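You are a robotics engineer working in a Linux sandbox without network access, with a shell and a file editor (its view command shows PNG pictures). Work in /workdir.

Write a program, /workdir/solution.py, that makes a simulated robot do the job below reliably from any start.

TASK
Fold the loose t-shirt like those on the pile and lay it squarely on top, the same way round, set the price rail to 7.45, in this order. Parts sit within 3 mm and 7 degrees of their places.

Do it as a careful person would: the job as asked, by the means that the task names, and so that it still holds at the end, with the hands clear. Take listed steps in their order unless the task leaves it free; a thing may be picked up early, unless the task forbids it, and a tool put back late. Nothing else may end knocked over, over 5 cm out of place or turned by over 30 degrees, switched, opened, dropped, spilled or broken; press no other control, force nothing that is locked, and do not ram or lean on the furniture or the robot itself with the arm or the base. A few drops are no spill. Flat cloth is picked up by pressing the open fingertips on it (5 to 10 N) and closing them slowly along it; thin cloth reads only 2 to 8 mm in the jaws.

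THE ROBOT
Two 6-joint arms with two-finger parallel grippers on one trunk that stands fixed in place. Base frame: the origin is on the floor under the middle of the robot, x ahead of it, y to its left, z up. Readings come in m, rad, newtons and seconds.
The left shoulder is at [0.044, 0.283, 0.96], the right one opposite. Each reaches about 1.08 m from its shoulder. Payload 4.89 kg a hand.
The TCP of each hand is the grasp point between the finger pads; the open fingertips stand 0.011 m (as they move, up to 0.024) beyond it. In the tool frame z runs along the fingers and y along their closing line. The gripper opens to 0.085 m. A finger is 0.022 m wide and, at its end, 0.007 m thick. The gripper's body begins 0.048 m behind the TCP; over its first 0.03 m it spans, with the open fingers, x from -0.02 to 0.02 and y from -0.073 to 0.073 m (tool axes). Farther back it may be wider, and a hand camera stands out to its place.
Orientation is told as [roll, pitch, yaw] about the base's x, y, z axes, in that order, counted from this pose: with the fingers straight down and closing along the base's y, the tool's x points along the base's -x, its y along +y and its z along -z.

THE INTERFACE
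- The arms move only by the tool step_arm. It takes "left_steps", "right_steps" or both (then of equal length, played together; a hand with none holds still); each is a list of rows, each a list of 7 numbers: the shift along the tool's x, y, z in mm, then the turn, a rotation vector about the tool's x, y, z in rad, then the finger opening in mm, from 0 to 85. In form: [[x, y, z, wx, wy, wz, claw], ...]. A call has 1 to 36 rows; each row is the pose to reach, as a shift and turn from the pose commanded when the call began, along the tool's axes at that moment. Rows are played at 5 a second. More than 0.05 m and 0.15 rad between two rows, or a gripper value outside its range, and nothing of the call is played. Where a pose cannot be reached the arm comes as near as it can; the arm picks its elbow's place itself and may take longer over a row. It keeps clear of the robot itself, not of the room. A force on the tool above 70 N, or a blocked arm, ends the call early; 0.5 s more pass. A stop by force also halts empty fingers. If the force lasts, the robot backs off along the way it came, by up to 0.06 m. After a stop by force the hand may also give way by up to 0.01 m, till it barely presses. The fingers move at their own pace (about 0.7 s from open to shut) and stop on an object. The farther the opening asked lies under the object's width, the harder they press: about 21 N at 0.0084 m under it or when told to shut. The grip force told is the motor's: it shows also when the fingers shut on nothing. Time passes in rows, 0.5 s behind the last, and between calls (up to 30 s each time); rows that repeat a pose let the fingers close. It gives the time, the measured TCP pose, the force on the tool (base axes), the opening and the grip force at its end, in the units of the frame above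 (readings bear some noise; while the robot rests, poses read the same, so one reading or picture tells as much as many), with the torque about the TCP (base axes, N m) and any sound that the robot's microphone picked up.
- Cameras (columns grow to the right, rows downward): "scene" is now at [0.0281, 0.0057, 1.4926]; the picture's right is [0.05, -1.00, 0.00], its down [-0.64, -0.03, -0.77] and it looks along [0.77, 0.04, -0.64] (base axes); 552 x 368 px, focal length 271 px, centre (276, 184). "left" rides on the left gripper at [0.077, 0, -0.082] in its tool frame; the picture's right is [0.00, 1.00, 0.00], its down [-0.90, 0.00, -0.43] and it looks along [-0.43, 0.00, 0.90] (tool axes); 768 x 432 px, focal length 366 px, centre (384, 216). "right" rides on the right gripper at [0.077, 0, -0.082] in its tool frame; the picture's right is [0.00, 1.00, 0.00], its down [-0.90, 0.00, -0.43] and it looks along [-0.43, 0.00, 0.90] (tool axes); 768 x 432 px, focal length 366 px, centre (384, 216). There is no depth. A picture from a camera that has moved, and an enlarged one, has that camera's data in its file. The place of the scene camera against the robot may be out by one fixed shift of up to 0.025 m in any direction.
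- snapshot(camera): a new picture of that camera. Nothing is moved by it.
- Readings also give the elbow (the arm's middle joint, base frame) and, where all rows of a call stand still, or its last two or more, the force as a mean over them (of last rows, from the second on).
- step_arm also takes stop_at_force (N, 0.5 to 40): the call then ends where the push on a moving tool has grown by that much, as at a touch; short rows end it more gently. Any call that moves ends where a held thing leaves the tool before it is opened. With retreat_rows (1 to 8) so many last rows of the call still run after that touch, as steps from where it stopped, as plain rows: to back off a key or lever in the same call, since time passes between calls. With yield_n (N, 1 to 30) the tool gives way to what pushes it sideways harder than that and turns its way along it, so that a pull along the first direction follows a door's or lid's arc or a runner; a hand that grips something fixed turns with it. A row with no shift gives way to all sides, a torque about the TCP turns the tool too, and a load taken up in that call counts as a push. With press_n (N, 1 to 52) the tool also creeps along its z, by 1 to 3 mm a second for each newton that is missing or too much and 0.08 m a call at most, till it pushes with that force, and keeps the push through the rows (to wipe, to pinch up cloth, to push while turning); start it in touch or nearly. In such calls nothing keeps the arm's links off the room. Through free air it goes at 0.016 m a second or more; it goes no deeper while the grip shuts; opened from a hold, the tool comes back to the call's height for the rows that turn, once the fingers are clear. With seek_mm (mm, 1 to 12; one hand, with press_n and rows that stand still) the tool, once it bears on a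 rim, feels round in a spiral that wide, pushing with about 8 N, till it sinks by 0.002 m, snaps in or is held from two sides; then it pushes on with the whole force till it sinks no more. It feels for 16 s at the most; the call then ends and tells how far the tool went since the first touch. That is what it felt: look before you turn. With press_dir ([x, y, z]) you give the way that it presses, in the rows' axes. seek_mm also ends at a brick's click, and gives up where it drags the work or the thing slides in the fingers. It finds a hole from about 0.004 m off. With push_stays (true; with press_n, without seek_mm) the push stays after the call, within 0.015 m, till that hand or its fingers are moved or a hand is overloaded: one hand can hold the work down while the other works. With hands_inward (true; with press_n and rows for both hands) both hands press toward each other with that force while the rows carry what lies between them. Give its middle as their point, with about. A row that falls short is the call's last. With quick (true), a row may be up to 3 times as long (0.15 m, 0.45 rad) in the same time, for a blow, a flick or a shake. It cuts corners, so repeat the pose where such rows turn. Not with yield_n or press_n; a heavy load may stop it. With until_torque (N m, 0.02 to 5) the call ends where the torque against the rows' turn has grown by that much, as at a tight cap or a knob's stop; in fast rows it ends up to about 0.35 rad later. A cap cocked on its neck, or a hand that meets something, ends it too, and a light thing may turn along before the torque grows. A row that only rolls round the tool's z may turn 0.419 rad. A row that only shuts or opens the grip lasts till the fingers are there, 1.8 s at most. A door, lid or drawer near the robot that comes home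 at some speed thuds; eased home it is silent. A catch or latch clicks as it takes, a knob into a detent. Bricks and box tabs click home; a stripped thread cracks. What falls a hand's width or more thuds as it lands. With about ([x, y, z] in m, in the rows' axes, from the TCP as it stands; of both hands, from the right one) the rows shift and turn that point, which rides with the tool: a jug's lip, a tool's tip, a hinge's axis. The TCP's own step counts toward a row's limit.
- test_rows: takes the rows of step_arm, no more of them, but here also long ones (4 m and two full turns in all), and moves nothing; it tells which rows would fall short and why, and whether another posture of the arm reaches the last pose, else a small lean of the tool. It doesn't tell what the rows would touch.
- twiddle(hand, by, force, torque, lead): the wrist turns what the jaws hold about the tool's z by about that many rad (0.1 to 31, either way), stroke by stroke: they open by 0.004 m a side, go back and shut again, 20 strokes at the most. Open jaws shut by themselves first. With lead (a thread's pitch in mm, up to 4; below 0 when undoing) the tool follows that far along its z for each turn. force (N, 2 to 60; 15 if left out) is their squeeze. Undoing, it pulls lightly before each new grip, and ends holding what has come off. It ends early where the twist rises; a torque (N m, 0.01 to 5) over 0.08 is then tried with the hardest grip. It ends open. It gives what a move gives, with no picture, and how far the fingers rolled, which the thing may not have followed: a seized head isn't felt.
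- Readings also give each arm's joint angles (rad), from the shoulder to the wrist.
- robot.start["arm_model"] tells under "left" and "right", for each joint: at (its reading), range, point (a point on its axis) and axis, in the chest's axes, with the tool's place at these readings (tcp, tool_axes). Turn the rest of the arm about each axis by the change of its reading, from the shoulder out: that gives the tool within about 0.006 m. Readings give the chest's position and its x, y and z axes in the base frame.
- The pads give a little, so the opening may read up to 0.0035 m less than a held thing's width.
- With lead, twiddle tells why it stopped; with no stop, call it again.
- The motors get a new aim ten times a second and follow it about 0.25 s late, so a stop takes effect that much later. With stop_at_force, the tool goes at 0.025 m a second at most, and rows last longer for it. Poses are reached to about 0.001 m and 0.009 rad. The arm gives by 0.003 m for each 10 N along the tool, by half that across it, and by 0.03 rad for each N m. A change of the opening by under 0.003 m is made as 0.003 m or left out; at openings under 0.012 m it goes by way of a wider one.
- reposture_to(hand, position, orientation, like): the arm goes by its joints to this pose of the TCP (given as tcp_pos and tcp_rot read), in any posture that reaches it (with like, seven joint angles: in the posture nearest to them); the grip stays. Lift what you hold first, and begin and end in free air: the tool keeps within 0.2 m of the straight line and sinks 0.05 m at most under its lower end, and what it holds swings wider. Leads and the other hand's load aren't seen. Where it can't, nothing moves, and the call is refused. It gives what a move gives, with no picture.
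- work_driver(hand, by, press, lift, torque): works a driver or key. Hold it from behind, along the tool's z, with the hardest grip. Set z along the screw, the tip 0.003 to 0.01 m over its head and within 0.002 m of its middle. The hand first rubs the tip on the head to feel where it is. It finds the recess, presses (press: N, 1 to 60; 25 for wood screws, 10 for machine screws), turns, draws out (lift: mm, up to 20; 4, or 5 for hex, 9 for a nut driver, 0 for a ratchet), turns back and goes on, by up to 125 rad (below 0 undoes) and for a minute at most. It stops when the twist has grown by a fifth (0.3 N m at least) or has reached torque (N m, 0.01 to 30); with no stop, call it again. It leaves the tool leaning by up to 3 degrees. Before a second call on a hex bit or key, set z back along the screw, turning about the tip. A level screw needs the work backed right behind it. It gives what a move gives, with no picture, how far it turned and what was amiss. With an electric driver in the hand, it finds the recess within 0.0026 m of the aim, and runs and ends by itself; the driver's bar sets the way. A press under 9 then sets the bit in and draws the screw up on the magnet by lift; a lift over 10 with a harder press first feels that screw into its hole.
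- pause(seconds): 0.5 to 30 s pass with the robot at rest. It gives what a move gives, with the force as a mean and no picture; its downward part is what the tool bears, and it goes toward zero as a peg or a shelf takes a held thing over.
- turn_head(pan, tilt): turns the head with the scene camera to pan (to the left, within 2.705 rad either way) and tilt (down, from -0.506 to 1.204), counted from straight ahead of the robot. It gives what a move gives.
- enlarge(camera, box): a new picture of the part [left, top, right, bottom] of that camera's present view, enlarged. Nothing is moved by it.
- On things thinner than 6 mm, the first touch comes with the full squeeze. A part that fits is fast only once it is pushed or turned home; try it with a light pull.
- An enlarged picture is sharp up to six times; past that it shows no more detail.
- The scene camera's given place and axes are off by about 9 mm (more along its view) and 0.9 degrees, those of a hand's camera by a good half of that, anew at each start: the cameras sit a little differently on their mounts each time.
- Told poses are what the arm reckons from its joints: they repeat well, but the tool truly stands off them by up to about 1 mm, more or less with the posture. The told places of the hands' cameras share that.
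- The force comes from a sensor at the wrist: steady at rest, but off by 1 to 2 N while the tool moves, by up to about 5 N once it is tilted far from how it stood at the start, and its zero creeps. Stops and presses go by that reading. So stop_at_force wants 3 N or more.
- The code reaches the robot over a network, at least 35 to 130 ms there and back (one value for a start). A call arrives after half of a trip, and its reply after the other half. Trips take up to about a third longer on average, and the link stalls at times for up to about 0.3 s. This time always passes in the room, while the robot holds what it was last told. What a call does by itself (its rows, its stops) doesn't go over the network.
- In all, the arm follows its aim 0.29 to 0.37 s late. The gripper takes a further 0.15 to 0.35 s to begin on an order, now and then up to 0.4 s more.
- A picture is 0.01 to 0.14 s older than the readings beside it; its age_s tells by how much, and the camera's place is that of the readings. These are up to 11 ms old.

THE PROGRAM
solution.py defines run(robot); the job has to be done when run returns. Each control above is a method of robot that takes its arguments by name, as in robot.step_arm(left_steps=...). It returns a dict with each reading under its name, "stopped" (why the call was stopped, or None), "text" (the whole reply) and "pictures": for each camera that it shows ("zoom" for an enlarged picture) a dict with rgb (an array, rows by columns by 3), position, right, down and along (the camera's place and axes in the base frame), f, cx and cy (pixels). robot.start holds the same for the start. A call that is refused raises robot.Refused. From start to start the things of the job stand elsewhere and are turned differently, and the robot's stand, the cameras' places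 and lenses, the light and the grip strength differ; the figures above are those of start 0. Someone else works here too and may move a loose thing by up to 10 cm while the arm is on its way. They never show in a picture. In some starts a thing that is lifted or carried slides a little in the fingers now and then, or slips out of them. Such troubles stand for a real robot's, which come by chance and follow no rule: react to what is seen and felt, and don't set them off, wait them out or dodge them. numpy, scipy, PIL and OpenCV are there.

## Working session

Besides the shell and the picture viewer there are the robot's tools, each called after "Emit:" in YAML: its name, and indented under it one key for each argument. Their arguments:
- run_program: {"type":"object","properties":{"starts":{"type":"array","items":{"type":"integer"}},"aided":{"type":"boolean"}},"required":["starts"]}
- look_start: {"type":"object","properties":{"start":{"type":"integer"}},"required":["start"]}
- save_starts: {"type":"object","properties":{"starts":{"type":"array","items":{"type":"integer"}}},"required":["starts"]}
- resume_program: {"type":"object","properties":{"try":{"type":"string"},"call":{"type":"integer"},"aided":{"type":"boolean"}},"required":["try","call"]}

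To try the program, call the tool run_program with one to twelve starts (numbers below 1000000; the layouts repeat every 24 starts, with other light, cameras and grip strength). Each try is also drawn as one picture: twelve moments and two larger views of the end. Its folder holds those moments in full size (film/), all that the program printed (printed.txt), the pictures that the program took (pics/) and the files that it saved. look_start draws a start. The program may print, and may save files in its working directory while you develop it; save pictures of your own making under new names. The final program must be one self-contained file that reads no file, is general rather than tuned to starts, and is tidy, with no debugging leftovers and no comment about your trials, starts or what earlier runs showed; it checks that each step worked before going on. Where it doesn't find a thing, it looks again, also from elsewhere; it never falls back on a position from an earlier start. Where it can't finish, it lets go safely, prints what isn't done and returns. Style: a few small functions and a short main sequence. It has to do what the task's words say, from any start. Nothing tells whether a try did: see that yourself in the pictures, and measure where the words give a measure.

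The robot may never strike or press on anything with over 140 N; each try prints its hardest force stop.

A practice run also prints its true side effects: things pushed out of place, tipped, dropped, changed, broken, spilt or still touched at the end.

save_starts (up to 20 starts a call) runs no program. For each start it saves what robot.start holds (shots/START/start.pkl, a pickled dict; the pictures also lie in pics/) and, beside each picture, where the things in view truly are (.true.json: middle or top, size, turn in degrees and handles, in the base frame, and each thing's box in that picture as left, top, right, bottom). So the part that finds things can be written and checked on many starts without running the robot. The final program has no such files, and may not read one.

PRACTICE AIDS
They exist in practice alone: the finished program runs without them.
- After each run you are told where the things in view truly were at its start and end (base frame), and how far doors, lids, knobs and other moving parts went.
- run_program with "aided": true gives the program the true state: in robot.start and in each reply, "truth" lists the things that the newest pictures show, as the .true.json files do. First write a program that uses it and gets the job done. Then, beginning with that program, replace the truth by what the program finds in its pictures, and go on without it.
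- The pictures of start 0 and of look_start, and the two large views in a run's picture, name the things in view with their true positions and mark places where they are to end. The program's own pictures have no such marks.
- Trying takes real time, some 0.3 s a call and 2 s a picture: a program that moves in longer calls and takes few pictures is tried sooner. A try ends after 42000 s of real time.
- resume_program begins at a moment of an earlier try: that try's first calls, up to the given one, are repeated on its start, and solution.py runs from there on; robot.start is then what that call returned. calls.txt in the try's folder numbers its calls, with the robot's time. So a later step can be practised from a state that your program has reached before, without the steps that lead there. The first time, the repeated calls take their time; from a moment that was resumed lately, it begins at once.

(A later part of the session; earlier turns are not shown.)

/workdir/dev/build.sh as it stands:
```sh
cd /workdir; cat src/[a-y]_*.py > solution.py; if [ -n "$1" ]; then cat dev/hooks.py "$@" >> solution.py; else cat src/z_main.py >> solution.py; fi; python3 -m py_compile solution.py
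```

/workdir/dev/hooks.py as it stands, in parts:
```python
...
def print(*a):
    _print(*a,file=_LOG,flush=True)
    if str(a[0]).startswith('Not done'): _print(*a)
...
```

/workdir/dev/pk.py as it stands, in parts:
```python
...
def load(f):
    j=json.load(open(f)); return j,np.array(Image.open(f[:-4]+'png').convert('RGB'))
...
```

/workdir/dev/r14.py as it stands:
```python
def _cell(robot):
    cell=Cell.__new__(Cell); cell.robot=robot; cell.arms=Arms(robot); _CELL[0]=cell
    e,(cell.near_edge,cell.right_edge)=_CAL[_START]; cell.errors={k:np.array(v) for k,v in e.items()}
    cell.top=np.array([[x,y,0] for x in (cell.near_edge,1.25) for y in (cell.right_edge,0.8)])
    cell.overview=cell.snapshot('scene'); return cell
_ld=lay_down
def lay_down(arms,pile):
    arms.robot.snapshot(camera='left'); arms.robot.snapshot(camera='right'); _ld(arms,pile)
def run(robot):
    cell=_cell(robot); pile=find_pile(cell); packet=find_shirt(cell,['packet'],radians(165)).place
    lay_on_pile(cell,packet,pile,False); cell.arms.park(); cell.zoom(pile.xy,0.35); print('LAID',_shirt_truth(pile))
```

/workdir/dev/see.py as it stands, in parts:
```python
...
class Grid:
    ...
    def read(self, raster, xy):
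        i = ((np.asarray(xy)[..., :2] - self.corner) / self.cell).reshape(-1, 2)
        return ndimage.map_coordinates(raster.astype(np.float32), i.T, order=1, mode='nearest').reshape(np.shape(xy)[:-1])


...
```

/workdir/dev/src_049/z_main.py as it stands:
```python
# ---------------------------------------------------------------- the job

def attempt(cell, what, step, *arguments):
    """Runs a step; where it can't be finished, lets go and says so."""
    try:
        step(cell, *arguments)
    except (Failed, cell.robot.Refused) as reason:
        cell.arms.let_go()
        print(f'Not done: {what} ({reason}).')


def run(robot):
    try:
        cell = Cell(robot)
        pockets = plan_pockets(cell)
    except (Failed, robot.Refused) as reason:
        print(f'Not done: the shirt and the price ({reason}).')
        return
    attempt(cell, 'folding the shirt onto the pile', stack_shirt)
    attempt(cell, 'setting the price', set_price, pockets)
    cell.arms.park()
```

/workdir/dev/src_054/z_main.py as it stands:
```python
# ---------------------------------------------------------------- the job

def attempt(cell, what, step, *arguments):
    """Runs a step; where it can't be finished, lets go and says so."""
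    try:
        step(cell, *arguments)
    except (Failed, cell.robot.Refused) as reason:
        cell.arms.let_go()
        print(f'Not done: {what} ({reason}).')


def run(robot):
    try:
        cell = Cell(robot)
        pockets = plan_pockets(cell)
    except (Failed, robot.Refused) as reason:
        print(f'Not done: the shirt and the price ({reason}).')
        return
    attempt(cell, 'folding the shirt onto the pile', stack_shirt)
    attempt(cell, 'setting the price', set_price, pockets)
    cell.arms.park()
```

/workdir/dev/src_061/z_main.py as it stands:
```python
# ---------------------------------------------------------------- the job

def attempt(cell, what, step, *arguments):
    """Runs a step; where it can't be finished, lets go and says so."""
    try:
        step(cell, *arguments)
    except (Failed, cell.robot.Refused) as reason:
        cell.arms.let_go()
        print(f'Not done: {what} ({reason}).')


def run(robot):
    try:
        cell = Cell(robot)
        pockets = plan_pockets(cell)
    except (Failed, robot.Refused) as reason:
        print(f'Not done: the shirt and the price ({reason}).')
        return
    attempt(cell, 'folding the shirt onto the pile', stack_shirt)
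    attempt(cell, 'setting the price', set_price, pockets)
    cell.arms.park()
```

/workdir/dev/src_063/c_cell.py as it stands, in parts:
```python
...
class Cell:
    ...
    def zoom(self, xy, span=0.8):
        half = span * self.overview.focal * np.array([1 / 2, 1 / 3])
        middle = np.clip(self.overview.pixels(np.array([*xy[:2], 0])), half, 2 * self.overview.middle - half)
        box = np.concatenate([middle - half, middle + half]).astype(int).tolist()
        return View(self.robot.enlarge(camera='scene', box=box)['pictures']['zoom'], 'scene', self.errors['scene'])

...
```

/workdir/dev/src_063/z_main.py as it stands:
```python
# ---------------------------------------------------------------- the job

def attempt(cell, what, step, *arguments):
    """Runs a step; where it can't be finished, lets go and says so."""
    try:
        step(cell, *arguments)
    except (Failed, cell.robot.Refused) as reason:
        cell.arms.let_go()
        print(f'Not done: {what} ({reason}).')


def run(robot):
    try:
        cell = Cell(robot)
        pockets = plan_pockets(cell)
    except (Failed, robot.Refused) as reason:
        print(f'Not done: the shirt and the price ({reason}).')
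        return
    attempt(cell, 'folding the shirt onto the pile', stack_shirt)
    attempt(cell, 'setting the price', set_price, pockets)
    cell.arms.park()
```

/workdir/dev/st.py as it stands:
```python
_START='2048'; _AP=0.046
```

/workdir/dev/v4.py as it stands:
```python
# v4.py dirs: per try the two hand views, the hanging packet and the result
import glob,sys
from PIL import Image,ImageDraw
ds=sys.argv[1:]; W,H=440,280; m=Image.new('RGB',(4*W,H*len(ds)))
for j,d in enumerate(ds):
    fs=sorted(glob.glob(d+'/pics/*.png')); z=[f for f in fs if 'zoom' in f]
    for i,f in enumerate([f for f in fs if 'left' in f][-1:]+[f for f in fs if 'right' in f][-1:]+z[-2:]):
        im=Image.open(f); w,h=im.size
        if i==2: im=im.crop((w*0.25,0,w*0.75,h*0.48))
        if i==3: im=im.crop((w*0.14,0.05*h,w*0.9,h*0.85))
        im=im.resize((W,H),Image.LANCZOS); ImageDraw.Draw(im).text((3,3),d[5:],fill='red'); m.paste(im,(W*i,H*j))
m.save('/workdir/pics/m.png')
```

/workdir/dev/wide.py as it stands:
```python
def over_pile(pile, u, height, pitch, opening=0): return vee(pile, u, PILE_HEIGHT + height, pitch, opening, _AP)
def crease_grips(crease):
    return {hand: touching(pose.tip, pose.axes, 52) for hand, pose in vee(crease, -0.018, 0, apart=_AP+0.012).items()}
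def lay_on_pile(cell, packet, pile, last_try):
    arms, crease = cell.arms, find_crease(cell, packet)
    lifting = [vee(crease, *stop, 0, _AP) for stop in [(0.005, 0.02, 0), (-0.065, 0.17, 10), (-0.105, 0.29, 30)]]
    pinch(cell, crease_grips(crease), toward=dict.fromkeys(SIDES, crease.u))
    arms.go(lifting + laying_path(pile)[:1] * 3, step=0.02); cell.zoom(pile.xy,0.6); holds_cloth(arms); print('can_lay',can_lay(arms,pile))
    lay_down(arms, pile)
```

View /workdir/pics/m.png

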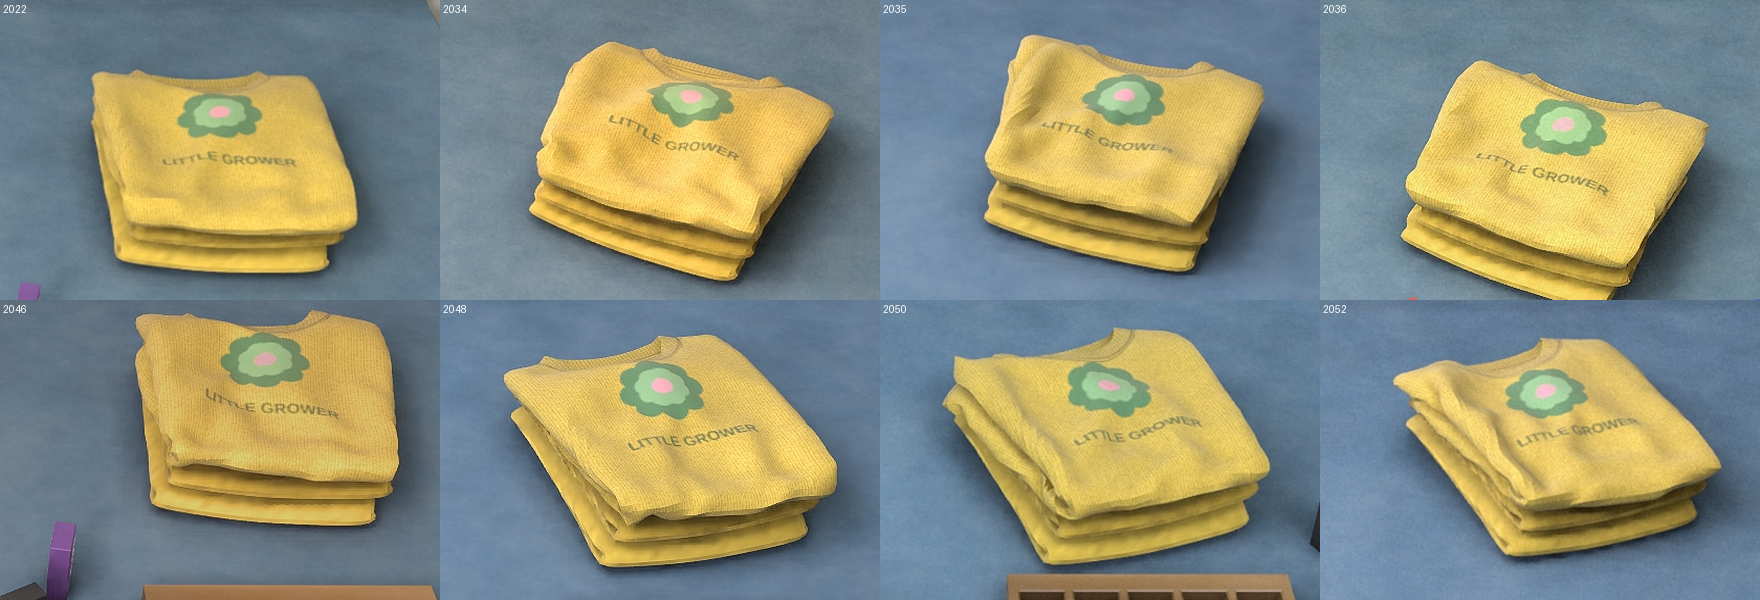

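```bash
cd /workdir && cat > dev/cs.py <<'EOF'
import glob,re,sys,json,numpy as np
for pat in sys.argv[1:]:
    R=[]
    for d in sorted(sum([glob.glob('runs/%s*'%p) for p in pat.split(',')],[])):
        t=open(d+'/log.txt').read(); m=re.search(r'LAID \n\s+true corners (\[\[.*?\]\]) own (\[\[.*?\]\]) neck (\[.*?\]) z (\S+) top (\S+)',t)
        if not m: continue
        c,o,n=(np.array(json.loads(x)) for x in m.groups()[:3]); s=re.search(r'sticks_out -> (\S+)',t)
        R.append([np.ptp(c[:,1]),np.ptp(c[:,0]),c[:,1].max(),c[:,1].min(),o[0,1],o[1,1],n[1],1000*float(m.group(5)),1000*float(s.group(1)) if s else np.nan])
    R=np.array(R); print(pat,len(R),'width length left right hemL hemR neck top out')
    for f in (np.nanmean,np.nanstd,np.nanmin,np.nanmax): print('  ',f.__name__,f(R,0).round(0))
EOF
python3 dev/cs.py 061,062 067; python3 - <<'EOF'
import json,glob
for f in sorted(glob.glob('/workdir/shots/*/pics/*scene*.true.json'))[:24]:
    t=json.load(open(f)); t=t if isinstance(t,list) else t.get('things')
    x=[x for x in t if 'folded' in x['name']]
    if x: print(x); break
EOF
```

```text
061,062 14 width length left right hemL hemR neck top out
   nanmean [187. 212.  93. -94.  56. -32.  -0.  79.  10.]
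   nanstd [ 6.  5.  6.  7. 14. 12. 10.  2.  3.]
   nanmin [ 175.  203.   83. -105.   33.  -59.  -14.   75.    5.]
   nanmax [199. 227. 106. -81.  77. -13.  18.  84.  18.]
067 8 width length left right hemL hemR neck top out
   nanmean [196. 211.  98. -97.  75. -37.   0.  79.  11.]
   nanstd [6. 4. 8. 4. 9. 7. 5. 2. 3.]
   nanmin [ 189.  204.   87. -105.   56.  -48.  -10.   76.    6.]
   nanmax [206. 217. 110. -91.  85. -27.   6.  84.  15.]
[{'name': 'folded yellow t-shirt', 'centre': [0.948, -0.196, 0.771], 'size': [0.189, 0.229, 0.021], 'yaw': -59.0, 'tilt': 0, 'foot_top_z': [0.761, 0.782], 'box': [295, 148, 343, 178]}, {'name': 'folded yellow t-shirt', 'centre': [0.944, -0.198, 0.75], 'size': [0.189, 0.229, 0.021], 'yaw': -61.0, 'tilt': 0, 'foot_top_z': [0.738, 0.762], 'box': [294, 159, 342, 182]}]
```

```bash
cd /workdir && echo "_START='2052'; _AP=0.038" > dev/st.py; bash dev/build.sh dev/cal063.py dev/st.py dev/wide.py dev/r14.py
```

```text
(no output)
```

Emit:
resume_program:
  try: "063_start2052"
  call: 134
  aided: true

```text
start 2052: the program ran to its end; ended at 324 s after 19 calls; force stops 0; side effects: shop pile was pushed out of place; picture: runs/068_start2052/film.png
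truly, at the start (base frame, m): yellow t-shirt middle [0.843, 0.176, 0.742], its own corners (two of the hem, then the upper outer ends) [[0.618, 0.002, 0.742], [0.606, 0.334, 0.742], [0.949, 0.432, 0.743], [0.967, -0.072, 0.743]], the middle of its top edge [1.046, 0.183, 0.742], 100% lying open; price rail middle [0.72, -0.26, 0.753], turned -90.0 degrees; green pound tile middle [0.633, -0.181, 0.766], turned 94.0 degrees; red seven tile middle [0.772, -0.465, 0.766], turned 119.0 degrees; black point tile middle [0.817, -0.024, 0.766], turned 176.0 degrees; blue four tile middle [0.716, -0.391, 0.766], turned 142.0 degrees; purple five tile middle [0.779, -0.3, 0.766], turned -172.0 degrees
truly, at the end (base frame, m): yellow t-shirt middle [0.941, -0.081, 0.796], its own corners (two of the hem, then the upper outer ends) [[0.991, 0.005, 0.795], [1.021, -0.072, 0.791], [0.982, -0.061, 0.789], [1.002, -0.102, 0.807]], the middle of its top edge [1.054, -0.059, 0.783], 29% lying open; price rail middle [0.72, -0.26, 0.753], turned -90.0 degrees; green pound tile middle [0.633, -0.181, 0.766], turned 94.0 degrees; red seven tile middle [0.772, -0.465, 0.766], turned 119.0 degrees; black point tile middle [0.708, -0.071, 0.766], turned 120.0 degrees; blue four tile middle [0.716, -0.391, 0.766], turned 142.0 degrees; purple five tile middle [0.702, -0.447, 0.766], turned 120.0 degrees; blue seed tube middle [0.736, -0.85, 0.769], turned -90.0 degrees; soil tamper middle [0.803, -0.85, 0.775], turned -90.0 degrees
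```

```bash
cd /workdir && echo "_START='2048'; _AP=0.038" > dev/st.py; bash dev/build.sh dev/cal063.py dev/st.py dev/wide.py dev/r14.py
```

```text
(no output)
```

Emit:
resume_program:
  try: "063_start2048"
  call: 156
  aided: true

```text
start 2048: the program ran to its end; ended at 370 s after 19 calls; force stops 0; side effects: shop pile was pushed out of place; picture: runs/069_start2048/film.png
truly, at the start (base frame, m): yellow t-shirt middle [0.87, 0.253, 0.742], its own corners (two of the hem, then the upper outer ends) [[0.645, 0.077, 0.742], [0.632, 0.41, 0.742], [0.975, 0.51, 0.743], [0.995, 0.005, 0.743]], the middle of its top edge [1.073, 0.261, 0.742], 100% lying open; price rail middle [0.704, -0.263, 0.753], turned -90.0 degrees; green pound tile middle [0.645, -0.245, 0.766], turned -99.0 degrees; red seven tile middle [0.788, -0.01, 0.766], turned -168.0 degrees; black point tile middle [0.816, -0.098, 0.766], turned 73.0 degrees; blue four tile middle [0.653, -0.083, 0.766], turned 175.0 degrees; purple five tile middle [0.747, -0.12, 0.766], turned 167.0 degrees; folded yellow t-shirt middle [0.915, -0.29, 0.771], turned -75.0 degrees; folded yellow t-shirt middle [0.914, -0.281, 0.75], turned -78.0 degrees
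truly, at the end (base frame, m): yellow t-shirt middle [0.902, -0.151, 0.796], its own corners (two of the hem, then the upper outer ends) [[0.971, -0.068, 0.794], [0.978, -0.152, 0.786], [0.947, -0.127, 0.793], [0.965, -0.158, 0.802]], the middle of its top edge [1.016, -0.124, 0.783], 29% lying open; price rail middle [0.704, -0.263, 0.753], turned -90.0 degrees; green pound tile middle [0.645, -0.245, 0.766], turned -99.0 degrees; red seven tile middle [0.708, -0.423, 0.766], turned 120.0 degrees; black point tile middle [0.821, -0.46, 0.766], turned -60.0 degrees; blue four tile middle [0.653, -0.083, 0.766], turned 175.0 degrees; purple five tile middle [0.644, -0.136, 0.766], turned 120.0 degrees; blue seed tube middle [0.736, -0.85, 0.769], turned -90.0 degrees; soil tamper middle [0.803, -0.85, 0.775], turned -90.0 degrees
```

```bash
cd /workdir && tail -qn 1 runs/068*/log.txt runs/069*/log.txt | cut -c1-200; python3 dev/v4.py runs/068* runs/069*; bash dev/build.sh
```

```text
      true corners [[-111, -86], [98, -96], [93, 95], [-105, 81]] own [[59, 73], [68, -10], [33, 11], [41, -33]] neck [103, -6] z 0.043 top 0.081
      true corners [[-112, -84], [104, -91], [93, 88], [-113, 74]] own [[74, 66], [62, -17], [37, 14], [47, -20]] neck [105, 1] z 0.043 top 0.080
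```

View /workdir/pics/m.png

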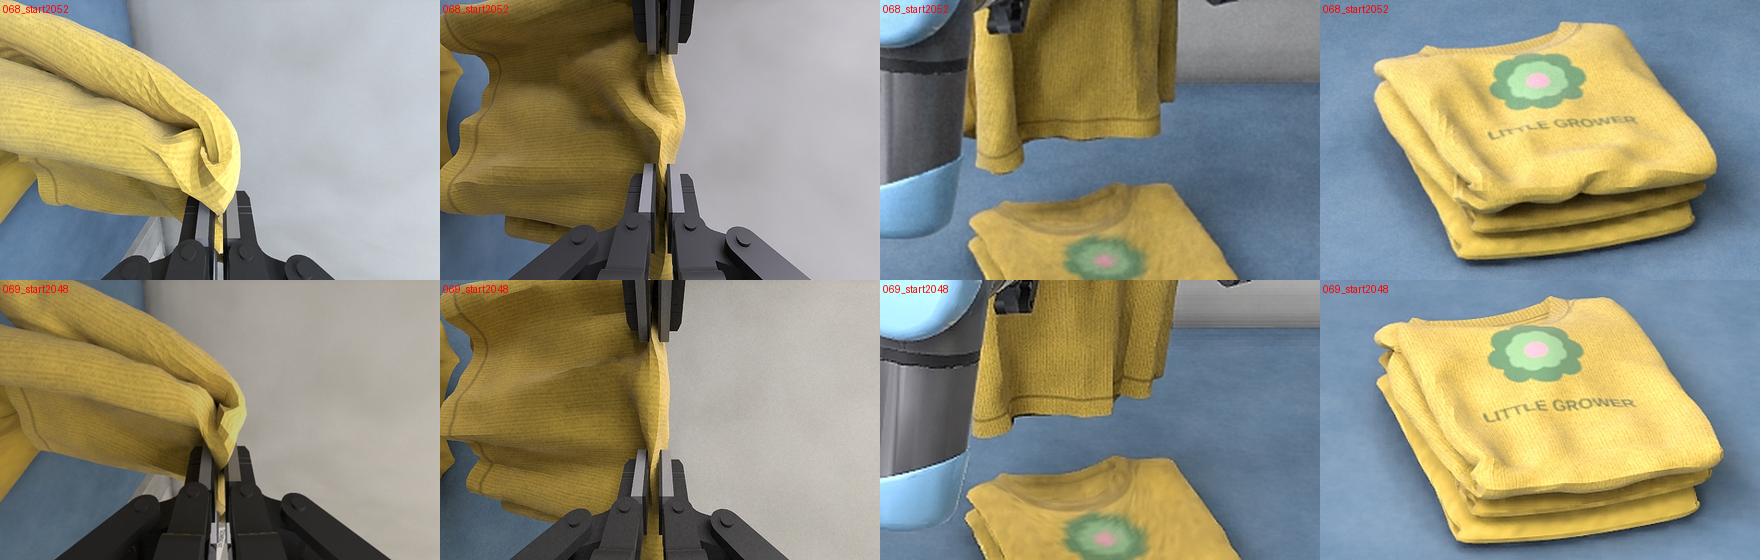

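```bash
cd /workdir && sed -i 's/^CREASE_GRIP = 0.046  # .*/CREASE_GRIP = 0.038  # each hand holds the crease this far out: nearer, its corners droop; further, the flaps swing open/' src/d_shirt.py && grep -n "^CREASE_GRIP" src/d_shirt.py | awk '{print length($0)-3": "$0}'; bash dev/build.sh && awk 'length>120' solution.py; cp solution.py dev/final_070.py; rm -rf dev/src_070; cp -r src dev/src_070; diff dev/final_063.py solution.py; grep -c "_LOG\|open(\|truth" solution.py
```

```text
120: 62:CREASE_GRIP = 0.038  # each hand holds the crease this far out: nearer, its corners droop; further, the flaps swing open
549a550
> CREASE_GRIP = 0.038  # each hand holds the crease this far out: nearer, its corners droop; further, the flaps swing open
704c705,706
<     return {hand: touching(pose.tip, pose.axes, 52) for hand, pose in vee(crease, -0.018, 0, apart=0.043).items()}
---
>     edges = vee(crease, -0.018, 0, apart=CREASE_GRIP + 0.012)
>     return {hand: touching(pose.tip, pose.axes, 52) for hand, pose in edges.items()}
734a737,739
> # The hands' ways with the packet, as u from its crease, height and pitch: up from the table, and down again.
> LIFTING = [(0.005, 0.02, 0), (-0.065, 0.17, 10), (-0.105, 0.29, 30)]
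> BACK_DOWN = [(-0.2, 0.26, 30), (-0.2, 0.2, 20), (0.015, 0.016, 0)]
751c756
<     return vee(pile, u, PILE_HEIGHT + height, pitch, opening)
---
>     return vee(pile, u, PILE_HEIGHT + height, pitch, opening, CREASE_GRIP)
784,785c789
<     lifting = [vee(crease, *stop) for stop in [(0.005, 0.02, 0), (-0.065, 0.17, 10), (-0.105, 0.29, 30)]]
<     back_down = [vee(crease, *stop) for stop in [(-0.2, 0.26, 30), (-0.2, 0.2, 20), (0.015, 0.016, 0)]]
---
>     lifting, back_down = ([vee(crease, *stop, apart=CREASE_GRIP) for stop in stops] for stops in (LIFTING, BACK_DOWN))
0
```

Emit:
run_program:
  starts: [2056,2057,2058,2059,2060,2061,2062,2063,2064,2065,2066,2067]

```text
start 2056: the program ran to its end; ended at 728 s after 359 calls; force stops 0; side effects: none; picture: runs/070_start2056/film.png
truly, at the start (base frame, m): yellow t-shirt middle [0.874, 0.31, 0.742], its own corners (two of the hem, then the upper outer ends) [[0.643, 0.143, 0.742], [0.643, 0.476, 0.742], [0.989, 0.562, 0.743], [0.989, 0.057, 0.743]], the middle of its top edge [1.077, 0.31, 0.742], 100% lying open; price rail middle [0.719, -0.143, 0.753], turned -86.0 degrees; green pound tile middle [0.778, 0.112, 0.766], turned 104.0 degrees; red seven tile middle [0.627, 0.052, 0.766], turned 86.0 degrees; black point tile middle [0.723, -0.312, 0.766], turned 127.0 degrees; blue four tile middle [0.756, 0.031, 0.766], turned 62.0 degrees; purple five tile middle [0.737, -0.389, 0.766], turned -108.0 degrees
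truly, at the end (base frame, m): yellow t-shirt middle [0.966, -0.127, 0.795], its own corners (two of the hem, then the upper outer ends) [[1.053, -0.064, 0.786], [1.053, -0.158, 0.79], [1.024, -0.136, 0.786], [1.028, -0.138, 0.804]], the middle of its top edge [1.081, -0.122, 0.783], 29% lying open; price rail middle [0.717, -0.14, 0.753], turned -86.0 degrees; green pound tile middle [0.712, -0.064, 0.779], turned 94.0 degrees; red seven tile middle [0.715, -0.101, 0.779], turned 94.0 degrees; black point tile middle [0.717, -0.139, 0.779], turned -86.0 degrees; blue four tile middle [0.72, -0.177, 0.779], turned 94.0 degrees; purple five tile middle [0.723, -0.216, 0.779], turned -86.0 degrees; blue seed tube middle [0.736, -0.75, 0.769], turned -90.0 degrees; soil tamper middle [0.803, -0.75, 0.775], turned -90.0 degrees; dust blower middle [0.736, -0.816, 0.782], turned -90.0 degrees; purple seed tube middle [0.669, -0.882, 0.769], turned -90.0 degrees; yellow seed tube middle [0.803, -0.816, 0.769], turned -90.0 degrees; red seed tube middle [0.736, -0.882, 0.769], turned -90.0 degrees; leaf brush middle [0.803, -0.882, 0.781], turned -90.0 degrees

start 2057: the program ran to its end; ended at 612 s after 304 calls; force stops 0; side effects: none; picture: runs/070_start2057/film.png
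truly, at the start (base frame, m): yellow t-shirt middle [0.869, 0.252, 0.742], its own corners (two of the hem, then the upper outer ends) [[0.616, 0.121, 0.742], [0.664, 0.45, 0.742], [1.019, 0.485, 0.743], [0.946, -0.015, 0.743]], the middle of its top edge [1.07, 0.222, 0.742], 100% lying open; price rail middle [0.717, -0.225, 0.753], turned -93.0 degrees; green pound tile middle [0.708, -0.506, 0.766], turned 179.0 degrees; red seven tile middle [0.749, -0.053, 0.766], turned 44.0 degrees; black point tile middle [0.639, -0.333, 0.766], turned 4.0 degrees; blue four tile middle [0.806, -0.326, 0.766], turned -120.0 degrees; purple five tile middle [0.779, -0.258, 0.766], turned -75.0 degrees
truly, at the end (base frame, m): yellow t-shirt middle [1.017, -0.238, 0.796], its own corners (two of the hem, then the upper outer ends) [[1.092, -0.191, 0.796], [1.079, -0.277, 0.792], [1.071, -0.255, 0.796], [1.067, -0.234, 0.797]], the middle of its top edge [1.138, -0.243, 0.783], 30% lying open; price rail middle [0.719, -0.225, 0.753], turned -94.0 degrees; green pound tile middle [0.724, -0.149, 0.779], turned -93.0 degrees; red seven tile middle [0.721, -0.187, 0.779], turned 86.0 degrees; black point tile middle [0.718, -0.225, 0.779], turned 87.0 degrees; blue four tile middle [0.717, -0.263, 0.779], turned -94.0 degrees; purple five tile middle [0.714, -0.3, 0.779], turned 88.0 degrees; blue seed tube middle [0.736, -0.85, 0.769], turned -90.0 degrees; soil tamper middle [0.803, -0.85, 0.775], turned -90.0 degrees

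start 2058: the program ran to its end; ended at 572 s after 293 calls; force stops 0; side effects: none; picture: runs/070_start2058/film.png
truly, at the start (base frame, m): yellow t-shirt middle [0.877, 0.276, 0.742], its own corners (two of the hem, then the upper outer ends) [[0.632, 0.13, 0.742], [0.661, 0.462, 0.742], [1.013, 0.518, 0.743], [0.97, 0.015, 0.743]], the middle of its top edge [1.079, 0.259, 0.742], 100% lying open; price rail middle [0.688, -0.239, 0.753], turned -82.0 degrees; green pound tile middle [0.615, -0.188, 0.766], turned 96.0 degrees; red seven tile middle [0.658, 0.014, 0.766], turned 24.0 degrees; black point tile middle [0.62, -0.302, 0.766], turned -112.0 degrees; blue four tile middle [0.731, -0.015, 0.766], turned -138.0 degrees; purple five tile middle [0.768, -0.471, 0.766], turned 59.0 degrees; folded yellow t-shirt middle [0.969, -0.275, 0.771], turned -121.0 degrees; folded yellow t-shirt middle [0.967, -0.267, 0.75], turned -124.0 degrees
truly, at the end (base frame, m): yellow t-shirt middle [0.941, -0.28, 0.797], its own corners (two of the hem, then the upper outer ends) [[1.045, -0.262, 0.785], [1.007, -0.348, 0.789], [0.983, -0.317, 0.791], [1.003, -0.3, 0.801]], the middle of its top edge [1.036, -0.332, 0.783], 27% lying open; price rail middle [0.688, -0.239, 0.753], turned -82.0 degrees; green pound tile middle [0.677, -0.164, 0.779], turned 98.0 degrees; red seven tile middle [0.682, -0.201, 0.779], turned 99.0 degrees; black point tile middle [0.688, -0.239, 0.779], turned -82.0 degrees; blue four tile middle [0.693, -0.277, 0.779], turned -82.0 degrees; purple five tile middle [0.699, -0.315, 0.779], turned 98.0 degrees; blue seed tube middle [0.736, -0.85, 0.769], turned -90.0 degrees; soil tamper middle [0.803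, -0.85, 0.775], turned -90.0 degrees

start 2059: the program ran to its end; ended at 594 s after 312 calls; force stops 0; side effects: none; picture: runs/070_start2059/film.png
truly, at the start (base frame, m): yellow t-shirt middle [0.963, 0.315, 0.742], its own corners (two of the hem, then the upper outer ends) [[0.711, 0.182, 0.742], [0.757, 0.512, 0.742], [1.112, 0.549, 0.743], [1.042, 0.049, 0.743]], the middle of its top edge [1.164, 0.287, 0.742], 100% lying open; price rail middle [0.762, -0.227, 0.753], turned -96.0 degrees; green pound tile middle [0.681, -0.164, 0.766], turned -146.0 degrees; red seven tile middle [0.732, 0.049, 0.766], turned -17.0 degrees; black point tile middle [0.721, -0.018, 0.766], turned -178.0 degrees; blue four tile middle [0.825, -0.391, 0.766], turned -132.0 degrees; purple five tile middle [0.782, -0.016, 0.766], turned 28.0 degrees
truly, at the end (base frame, m): yellow t-shirt middle [0.972, -0.191, 0.795], its own corners (two of the hem, then the upper outer ends) [[1.086, -0.175, 0.789], [1.036, -0.269, 0.791], [1.019, -0.226, 0.796], [1.015, -0.2, 0.798]], the middle of its top edge [1.078, -0.233, 0.783], 28% lying open; price rail middle [0.763, -0.221, 0.753], turned -96.0 degrees; green pound tile middle [0.77, -0.145, 0.779], turned -96.0 degrees; red seven tile middle [0.767, -0.183, 0.779], turned 84.0 degrees; black point tile middle [0.763, -0.221, 0.779], turned -96.0 degrees; blue four tile middle [0.76, -0.258, 0.779], turned -96.0 degrees; purple five tile middle [0.756, -0.296, 0.779], turned 83.0 degrees; blue seed tube middle [0.786, -0.8, 0.769], turned -90.0 degrees; soil tamper middle [0.853, -0.8, 0.775], turned -90.0 degrees; dust blower middle [0.786, -0.866, 0.782], turned -90.0 degrees

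start 2060: the program ran to its end; ended at 519 s after 277 calls; force stops 0; side effects: none; picture: runs/070_start2060/film.png
truly, at the start (base frame, m): yellow t-shirt middle [0.871, 0.23, 0.742], its own corners (two of the hem, then the upper outer ends) [[0.637, 0.067, 0.742], [0.643, 0.4, 0.742], [0.991, 0.48, 0.743], [0.981, -0.025, 0.743]], the middle of its top edge [1.074, 0.226, 0.742], 100% lying open; price rail middle [0.652, -0.187, 0.753], turned -92.0 degrees; green pound tile middle [0.653, -0.446, 0.766], turned -9.0 degrees; red seven tile middle [0.654, -0.01, 0.766], turned 15.0 degrees; black point tile middle [0.747, -0.293, 0.766], turned -110.0 degrees; blue four tile middle [0.752, -0.366, 0.766], turned 170.0 degrees; purple five tile middle [0.678, -0.057, 0.766], turned -18.0 degrees; folded yellow t-shirt middle [0.959, -0.253, 0.771], turned -122.0 degrees; folded yellow t-shirt middle [0.957, -0.245, 0.75], turned -125.0 degrees
truly, at the end (base frame, m): yellow t-shirt middle [0.935, -0.239, 0.795], its own corners (two of the hem, then the upper outer ends) [[1.034, -0.24, 0.788], [0.986, -0.324, 0.788], [0.96, -0.273, 0.793], [0.971, -0.267, 0.8]], the middle of its top edge [1.033, -0.3, 0.783], 30% lying open; price rail middle [0.65, -0.186, 0.753], turned -92.0 degrees; green pound tile middle [0.653, -0.11, 0.779], turned 87.0 degrees; red seven tile middle [0.652, -0.148, 0.779], turned 87.0 degrees; black point tile middle [0.65, -0.185, 0.779], turned -92.0 degrees; blue four tile middle [0.649, -0.223, 0.779], turned -92.0 degrees; purple five tile middle [0.646, -0.261, 0.779], turned 88.0 degrees; blue seed tube middle [0.736, -0.85, 0.769], turned -90.0 degrees; soil tamper middle [0.803, -0.85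, 0.775], turned -90.0 degrees

start 2061: the program ran to its end; ended at 556 s after 283 calls; force stops 0; side effects: none; picture: runs/070_start2061/film.png
truly, at the start (base frame, m): yellow t-shirt middle [0.885, 0.318, 0.742], its own corners (two of the hem, then the upper outer ends) [[0.654, 0.151, 0.742], [0.653, 0.484, 0.742], [0.999, 0.57, 0.743], [1.0, 0.066, 0.743]], the middle of its top edge [1.088, 0.318, 0.742], 100% lying open; price rail middle [0.717, -0.239, 0.753], turned -90.0 degrees; green pound tile middle [0.628, -0.001, 0.766], turned -1.0 degrees; red seven tile middle [0.633, -0.224, 0.766], turned 69.0 degrees; black point tile middle [0.751, -0.396, 0.766], turned 72.0 degrees; blue four tile middle [0.66, -0.057, 0.766], turned -143.0 degrees; purple five tile middle [0.745, -0.008, 0.766], turned 143.0 degrees; folded yellow t-shirt middle [0.898, -0.157, 0.771], turned -94.0 degrees
truly, at the end (base frame, m): yellow t-shirt middle [0.889, -0.153, 0.795], its own corners (two of the hem, then the upper outer ends) [[0.982, -0.095, 0.786], [0.968, -0.191, 0.789], [0.941, -0.17, 0.794], [0.939, -0.174, 0.807]], the middle of its top edge [1.004, -0.166, 0.783], 30% lying open; price rail middle [0.714, -0.236, 0.753], turned -91.0 degrees; green pound tile middle [0.716, -0.161, 0.779], turned 89.0 degrees; red seven tile middle [0.715, -0.198, 0.779], turned 89.0 degrees; black point tile middle [0.714, -0.236, 0.779], turned 89.0 degrees; blue four tile middle [0.713, -0.274, 0.779], turned -91.0 degrees; purple five tile middle [0.713, -0.312, 0.779], turned -90.0 degrees; blue seed tube middle [0.736, -0.8, 0.769], turned -90.0 degrees; soil tamper middle [0.803, -0.8, 0.775], turned -90.0 degrees; dust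 blower middle [0.736, -0.866, 0.782], turned -90.0 degrees; purple seed tube middle [0.669, -0.932, 0.769], turned -90.0 degrees; yellow seed tube middle [0.803, -0.866, 0.769], turned -90.0 degrees

start 2062: the program ran to its end; ended at 534 s after 269 calls; force stops 0; side effects: none; picture: runs/070_start2062/film.png
truly, at the start (base frame, m): yellow t-shirt middle [0.899, 0.238, 0.742], its own corners (two of the hem, then the upper outer ends) [[0.682, 0.053, 0.742], [0.655, 0.385, 0.742], [0.993, 0.499, 0.743], [1.034, -0.004, 0.743]], the middle of its top edge [1.101, 0.255, 0.742], 100% lying open; price rail middle [0.695, -0.262, 0.753], turned -83.0 degrees; green pound tile middle [0.626, -0.395, 0.766], turned 63.0 degrees; red seven tile middle [0.62, -0.195, 0.766], turned 99.0 degrees; black point tile middle [0.687, -0.409, 0.766], turned 15.0 degrees; blue four tile middle [0.683, -0.039, 0.766], turned -115.0 degrees; purple five tile middle [0.742, -0.04, 0.766], turned -127.0 degrees; folded yellow t-shirt middle [0.896, -0.326, 0.771], turned -93.0 degrees; folded yellow t-shirt middle [0.895, -0.325, 0.75], turned -96.0 degrees
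truly, at the end (base frame, m): yellow t-shirt middle [0.889, -0.319, 0.797], its own corners (two of the hem, then the upper outer ends) [[0.975, -0.267, 0.783], [0.957, -0.342, 0.791], [0.928, -0.308, 0.787], [0.94, -0.359, 0.803]], the middle of its top edge [1.004, -0.322, 0.783], 28% lying open; price rail middle [0.694, -0.261, 0.753], turned -83.0 degrees; green pound tile middle [0.685, -0.186, 0.779], turned 96.0 degrees; red seven tile middle [0.689, -0.224, 0.779], turned 97.0 degrees; black point tile middle [0.694, -0.261, 0.779], turned 97.0 degrees; blue four tile middle [0.698, -0.299, 0.779], turned -83.0 degrees; purple five tile middle [0.703, -0.337, 0.779], turned -83.0 degrees; blue seed tube middle [0.736, -0.85, 0.769], turned -90.0 degrees; soil tamper middle [0.803, -0.85, 0.775], turned -90.0 degrees

start 2063: the program ran to its end; ended at 475 s after 251 calls; force stops 0; side effects: none; picture: runs/070_start2063/film.png
truly, at the start (base frame, m): yellow t-shirt middle [0.867, 0.261, 0.742], its own corners (two of the hem, then the upper outer ends) [[0.657, 0.068, 0.742], [0.617, 0.399, 0.742], [0.951, 0.526, 0.743], [1.011, 0.025, 0.743]], the middle of its top edge [1.069, 0.286, 0.742], 100% lying open; price rail middle [0.717, -0.274, 0.753], turned -87.0 degrees; green pound tile middle [0.692, -0.133, 0.766], turned 173.0 degrees; red seven tile middle [0.634, -0.241, 0.766], turned 55.0 degrees; black point tile middle [0.733, -0.415, 0.766], turned -149.0 degrees; blue four tile middle [0.772, -0.266, 0.766], turned 85.0 degrees; purple five tile middle [0.645, -0.388, 0.766], turned -98.0 degrees
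truly, at the end (base frame, m): yellow t-shirt middle [0.986, -0.169, 0.795], its own corners (two of the hem, then the upper outer ends) [[1.075, -0.119, 0.786], [1.063, -0.207, 0.787], [1.029, -0.177, 0.794], [1.048, -0.172, 0.804]], the middle of its top edge [1.1, -0.179, 0.783], 29% lying open; price rail middle [0.718, -0.275, 0.753], turned -88.0 degrees; green pound tile middle [0.715, -0.199, 0.779], turned -88.0 degrees; red seven tile middle [0.716, -0.237, 0.779], turned 92.0 degrees; black point tile middle [0.718, -0.275, 0.779], turned -88.0 degrees; blue four tile middle [0.719, -0.312, 0.779], turned 92.0 degrees; purple five tile middle [0.721, -0.351, 0.779], turned -88.0 degrees; blue seed tube middle [0.736, -0.85, 0.769], turned -90.0 degrees; soil tamper middle [0.803, -0.85, 0.775], turned -90.0 degrees

start 2064: the program ran to its end; ended at 633 s after 332 calls; force stops 0; side effects: none; picture: runs/070_start2064/film.png
truly, at the start (base frame, m): yellow t-shirt middle [0.864, 0.236, 0.742], its own corners (two of the hem, then the upper outer ends) [[0.639, 0.061, 0.742], [0.627, 0.394, 0.742], [0.97, 0.492, 0.743], [0.988, -0.012, 0.743]], the middle of its top edge [1.067, 0.243, 0.742], 100% lying open; price rail middle [0.727, -0.258, 0.753], turned -89.0 degrees; green pound tile middle [0.725, -0.429, 0.766], turned 48.0 degrees; red seven tile middle [0.65, -0.094, 0.766], turned -138.0 degrees; black point tile middle [0.646, -0.343, 0.766], turned -120.0 degrees; blue four tile middle [0.689, 0.025, 0.766], turned 173.0 degrees; purple five tile middle [0.644, -0.275, 0.766], turned 133.0 degrees
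truly, at the end (base frame, m): yellow t-shirt middle [0.93, -0.2, 0.795], its own corners (two of the hem, then the upper outer ends) [[0.992, -0.123, 0.791], [1.019, -0.203, 0.791], [0.978, -0.167, 0.791], [0.982, -0.19, 0.799]], the middle of its top edge [1.036, -0.158, 0.783], 29% lying open; price rail middle [0.728, -0.257, 0.753], turned -89.0 degrees; green pound tile middle [0.726, -0.182, 0.779], turned 91.0 degrees; red seven tile middle [0.727, -0.22, 0.779], turned -89.0 degrees; black point tile middle [0.728, -0.257, 0.779], turned -89.0 degrees; blue four tile middle [0.729, -0.295, 0.779], turned -89.0 degrees; purple five tile middle [0.729, -0.334, 0.779], turned -89.0 degrees; blue seed tube middle [0.736, -0.85, 0.769], turned -90.0 degrees; soil tamper middle [0.803, -0.85, 0.775], turned -90.0 degrees

start 2065: the program ran to its end; ended at 578 s after 294 calls; force stops 0; side effects: none; picture: runs/070_start2065/film.png
truly, at the start (base frame, m): yellow t-shirt middle [0.928, 0.319, 0.742], its own corners (two of the hem, then the upper outer ends) [[0.674, 0.19, 0.742], [0.725, 0.519, 0.742], [1.08, 0.55, 0.743], [1.003, 0.052, 0.743]], the middle of its top edge [1.129, 0.288, 0.742], 100% lying open; price rail middle [0.69, -0.257, 0.753], turned 82.0 degrees; green pound tile middle [0.7, 0.069, 0.766], turned 41.0 degrees; red seven tile middle [0.726, 0.003, 0.766], turned 164.0 degrees; black point tile middle [0.778, -0.089, 0.766], turned 19.0 degrees; blue four tile middle [0.706, -0.083, 0.766], turned -57.0 degrees; purple five tile middle [0.635, -0.063, 0.766], turned 136.0 degrees
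truly, at the end (base frame, m): yellow t-shirt middle [0.938, -0.06, 0.794], its own corners (two of the hem, then the upper outer ends) [[1.009, 0.014, 0.783], [1.024, -0.076, 0.786], [0.979, -0.043, 0.79], [0.996, -0.084, 0.798]], the middle of its top edge [1.059, -0.068, 0.783], 30% lying open; price rail middle [0.688, -0.26, 0.753], turned 82.0 degrees; green pound tile middle [0.677, -0.335, 0.779], turned 82.0 degrees; red seven tile middle [0.683, -0.298, 0.779], turned -98.0 degrees; black point tile middle [0.687, -0.261, 0.779], turned 81.0 degrees; blue four tile middle [0.693, -0.223, 0.779], turned 82.0 degrees; purple five tile middle [0.698, -0.186, 0.779], turned -98.0 degrees; blue seed tube middle [0.736, -0.75, 0.769], turned -90.0 degrees; soil tamper middle [0.803, -0.75, 0.775], turned -90.0 degrees; dust blower middle [0.736, -0.816, 0.782], turned -90.0 degrees; purple seed tube middle [0.669, -0.882, 0.769], turned -90.0 degrees; yellow seed tube middle [0.803, -0.816, 0.769], turned -90.0 degrees; red seed tube middle [0.736, -0.882, 0.769], turned -90.0 degrees
Not done: folding the shirt onto the pile (the shirt does not lie squarely on the pile).

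start 2066: the program ran to its end; ended at 543 s after 278 calls; force stops 0; side effects: none; picture: runs/070_start2066/film.png
truly, at the start (base frame, m): yellow t-shirt middle [0.891, 0.198, 0.742], its own corners (two of the hem, then the upper outer ends) [[0.657, 0.035, 0.742], [0.662, 0.368, 0.742], [1.01, 0.448, 0.743], [1.002, -0.056, 0.743]], the middle of its top edge [1.094, 0.195, 0.742], 100% lying open; price rail middle [0.715, -0.324, 0.753], turned -97.0 degrees; green pound tile middle [0.675, -0.054, 0.766], turned -147.0 degrees; red seven tile middle [0.695, -0.151, 0.766], turned 82.0 degrees; black point tile middle [0.653, -0.463, 0.766], turned 44.0 degrees; blue four tile middle [0.631, -0.044, 0.766], turned 72.0 degrees; purple five tile middle [0.649, -0.337, 0.766], turned -95.0 degrees
truly, at the end (base frame, m): yellow t-shirt middle [1.013, -0.226, 0.796], its own corners (two of the hem, then the upper outer ends) [[1.112, -0.155, 0.786], [1.09, -0.264, 0.787], [1.042, -0.234, 0.793], [1.069, -0.239, 0.806]], the middle of its top edge [1.126, -0.235, 0.783], 28% lying open; price rail middle [0.712, -0.323, 0.753], turned -96.0 degrees; green pound tile middle [0.72, -0.247, 0.779], turned -97.0 degrees; red seven tile middle [0.716, -0.285, 0.779], turned 84.0 degrees; black point tile middle [0.712, -0.323, 0.779], turned 84.0 degrees; blue four tile middle [0.708, -0.36, 0.779], turned 84.0 degrees; purple five tile middle [0.704, -0.398, 0.779], turned -96.0 degrees; blue seed tube middle [0.736, -0.9, 0.769], turned -90.0 degrees

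start 2067: the program ran to its end; ended at 567 s after 295 calls; force stops 0; side effects: none; picture: runs/070_start2067/film.png
truly, at the start (base frame, m): yellow t-shirt middle [0.959, 0.345, 0.742], its own corners (two of the hem, then the upper outer ends) [[0.709, 0.207, 0.742], [0.749, 0.538, 0.742], [1.104, 0.582, 0.743], [1.043, 0.081, 0.743]], the middle of its top edge [1.161, 0.32, 0.742], 100% lying open; price rail middle [0.77, -0.16, 0.753], turned -90.0 degrees; green pound tile middle [0.691, -0.195, 0.766], turned 0.0 degrees; red seven tile middle [0.714, -0.028, 0.766], turned -56.0 degrees; black point tile middle [0.698, -0.274, 0.766], turned -115.0 degrees; blue four tile middle [0.707, -0.133, 0.766], turned -127.0 degrees; purple five tile middle [0.811, 0.099, 0.766], turned -137.0 degrees
truly, at the end (base frame, m): yellow t-shirt middle [0.97, -0.101, 0.796], its own corners (two of the hem, then the upper outer ends) [[1.084, -0.058, 0.785], [1.038, -0.16, 0.791], [1.006, -0.119, 0.799], [1.025, -0.095, 0.804]], the middle of its top edge [1.079, -0.137, 0.783], 29% lying open; price rail middle [0.77, -0.159, 0.753], turned -91.0 degrees; green pound tile middle [0.771, -0.083, 0.779], turned 89.0 degrees; red seven tile middle [0.77, -0.121, 0.779], turned 89.0 degrees; black point tile middle [0.769, -0.159, 0.779], turned -91.0 degrees; blue four tile middle [0.769, -0.197, 0.779], turned -91.0 degrees; purple five tile middle [0.768, -0.235, 0.779], turned 89.0 degrees; blue seed tube middle [0.786, -0.75, 0.769], turned -90.0 degrees; dust blower middle [0.786, -0.816, 0.782], turned -90.0 degrees; soil tamper middle [0.853, -0.75, 0.775], turned -90.0 degrees; purple seed tube middle [0.719, -0.882, 0.769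], turned -90.0 degrees; yellow seed tube middle [0.853, -0.816, 0.769], turned -90.0 degrees; red seed tube middle [0.786, -0.882, 0.769], turned -90.0 degrees
```

```bash
cd /workdir && cat > dev/ends.py <<'EOF'
# ends.py dirs: pics/m.png = the last close views of the pile, pics/m2.png = of the rail
import glob,json,sys
from PIL import Image,ImageDraw
ds=sys.argv[1:]
for name,pick,W,H,n in (('m',0,440,300,4),('m2',-1,280,150,6)):
    m=Image.new('RGB',(W*n,H*((len(ds)+n-1)//n)))
    for i,d in enumerate(ds):
        fs=sorted(glob.glob(d+'/pics/*zoom.json'),key=lambda f:int(f.split('/')[-1].split('_')[0]))
        F=[json.load(open(f))['f'] for f in fs]; close=[f for f,x in zip(fs,F) if x>0.95*max(F)]
        im=Image.open(close[pick][:-4]+'png'); w,h=im.size
        im=im.crop((w*0.12,0,w*0.88,h*0.8) if pick==0 else (w*0.15,h*0.12,w*0.88,h*0.72)).resize((W,H),Image.LANCZOS); ImageDraw.Draw(im).text((3,3),d[-4:],fill='white'); m.paste(im,(W*(i%n),H*(i//n)))
    m.save('/workdir/pics/%s.png'%name)
EOF
python3 dev/ends.py runs/070*
```

```text
(no output)
```

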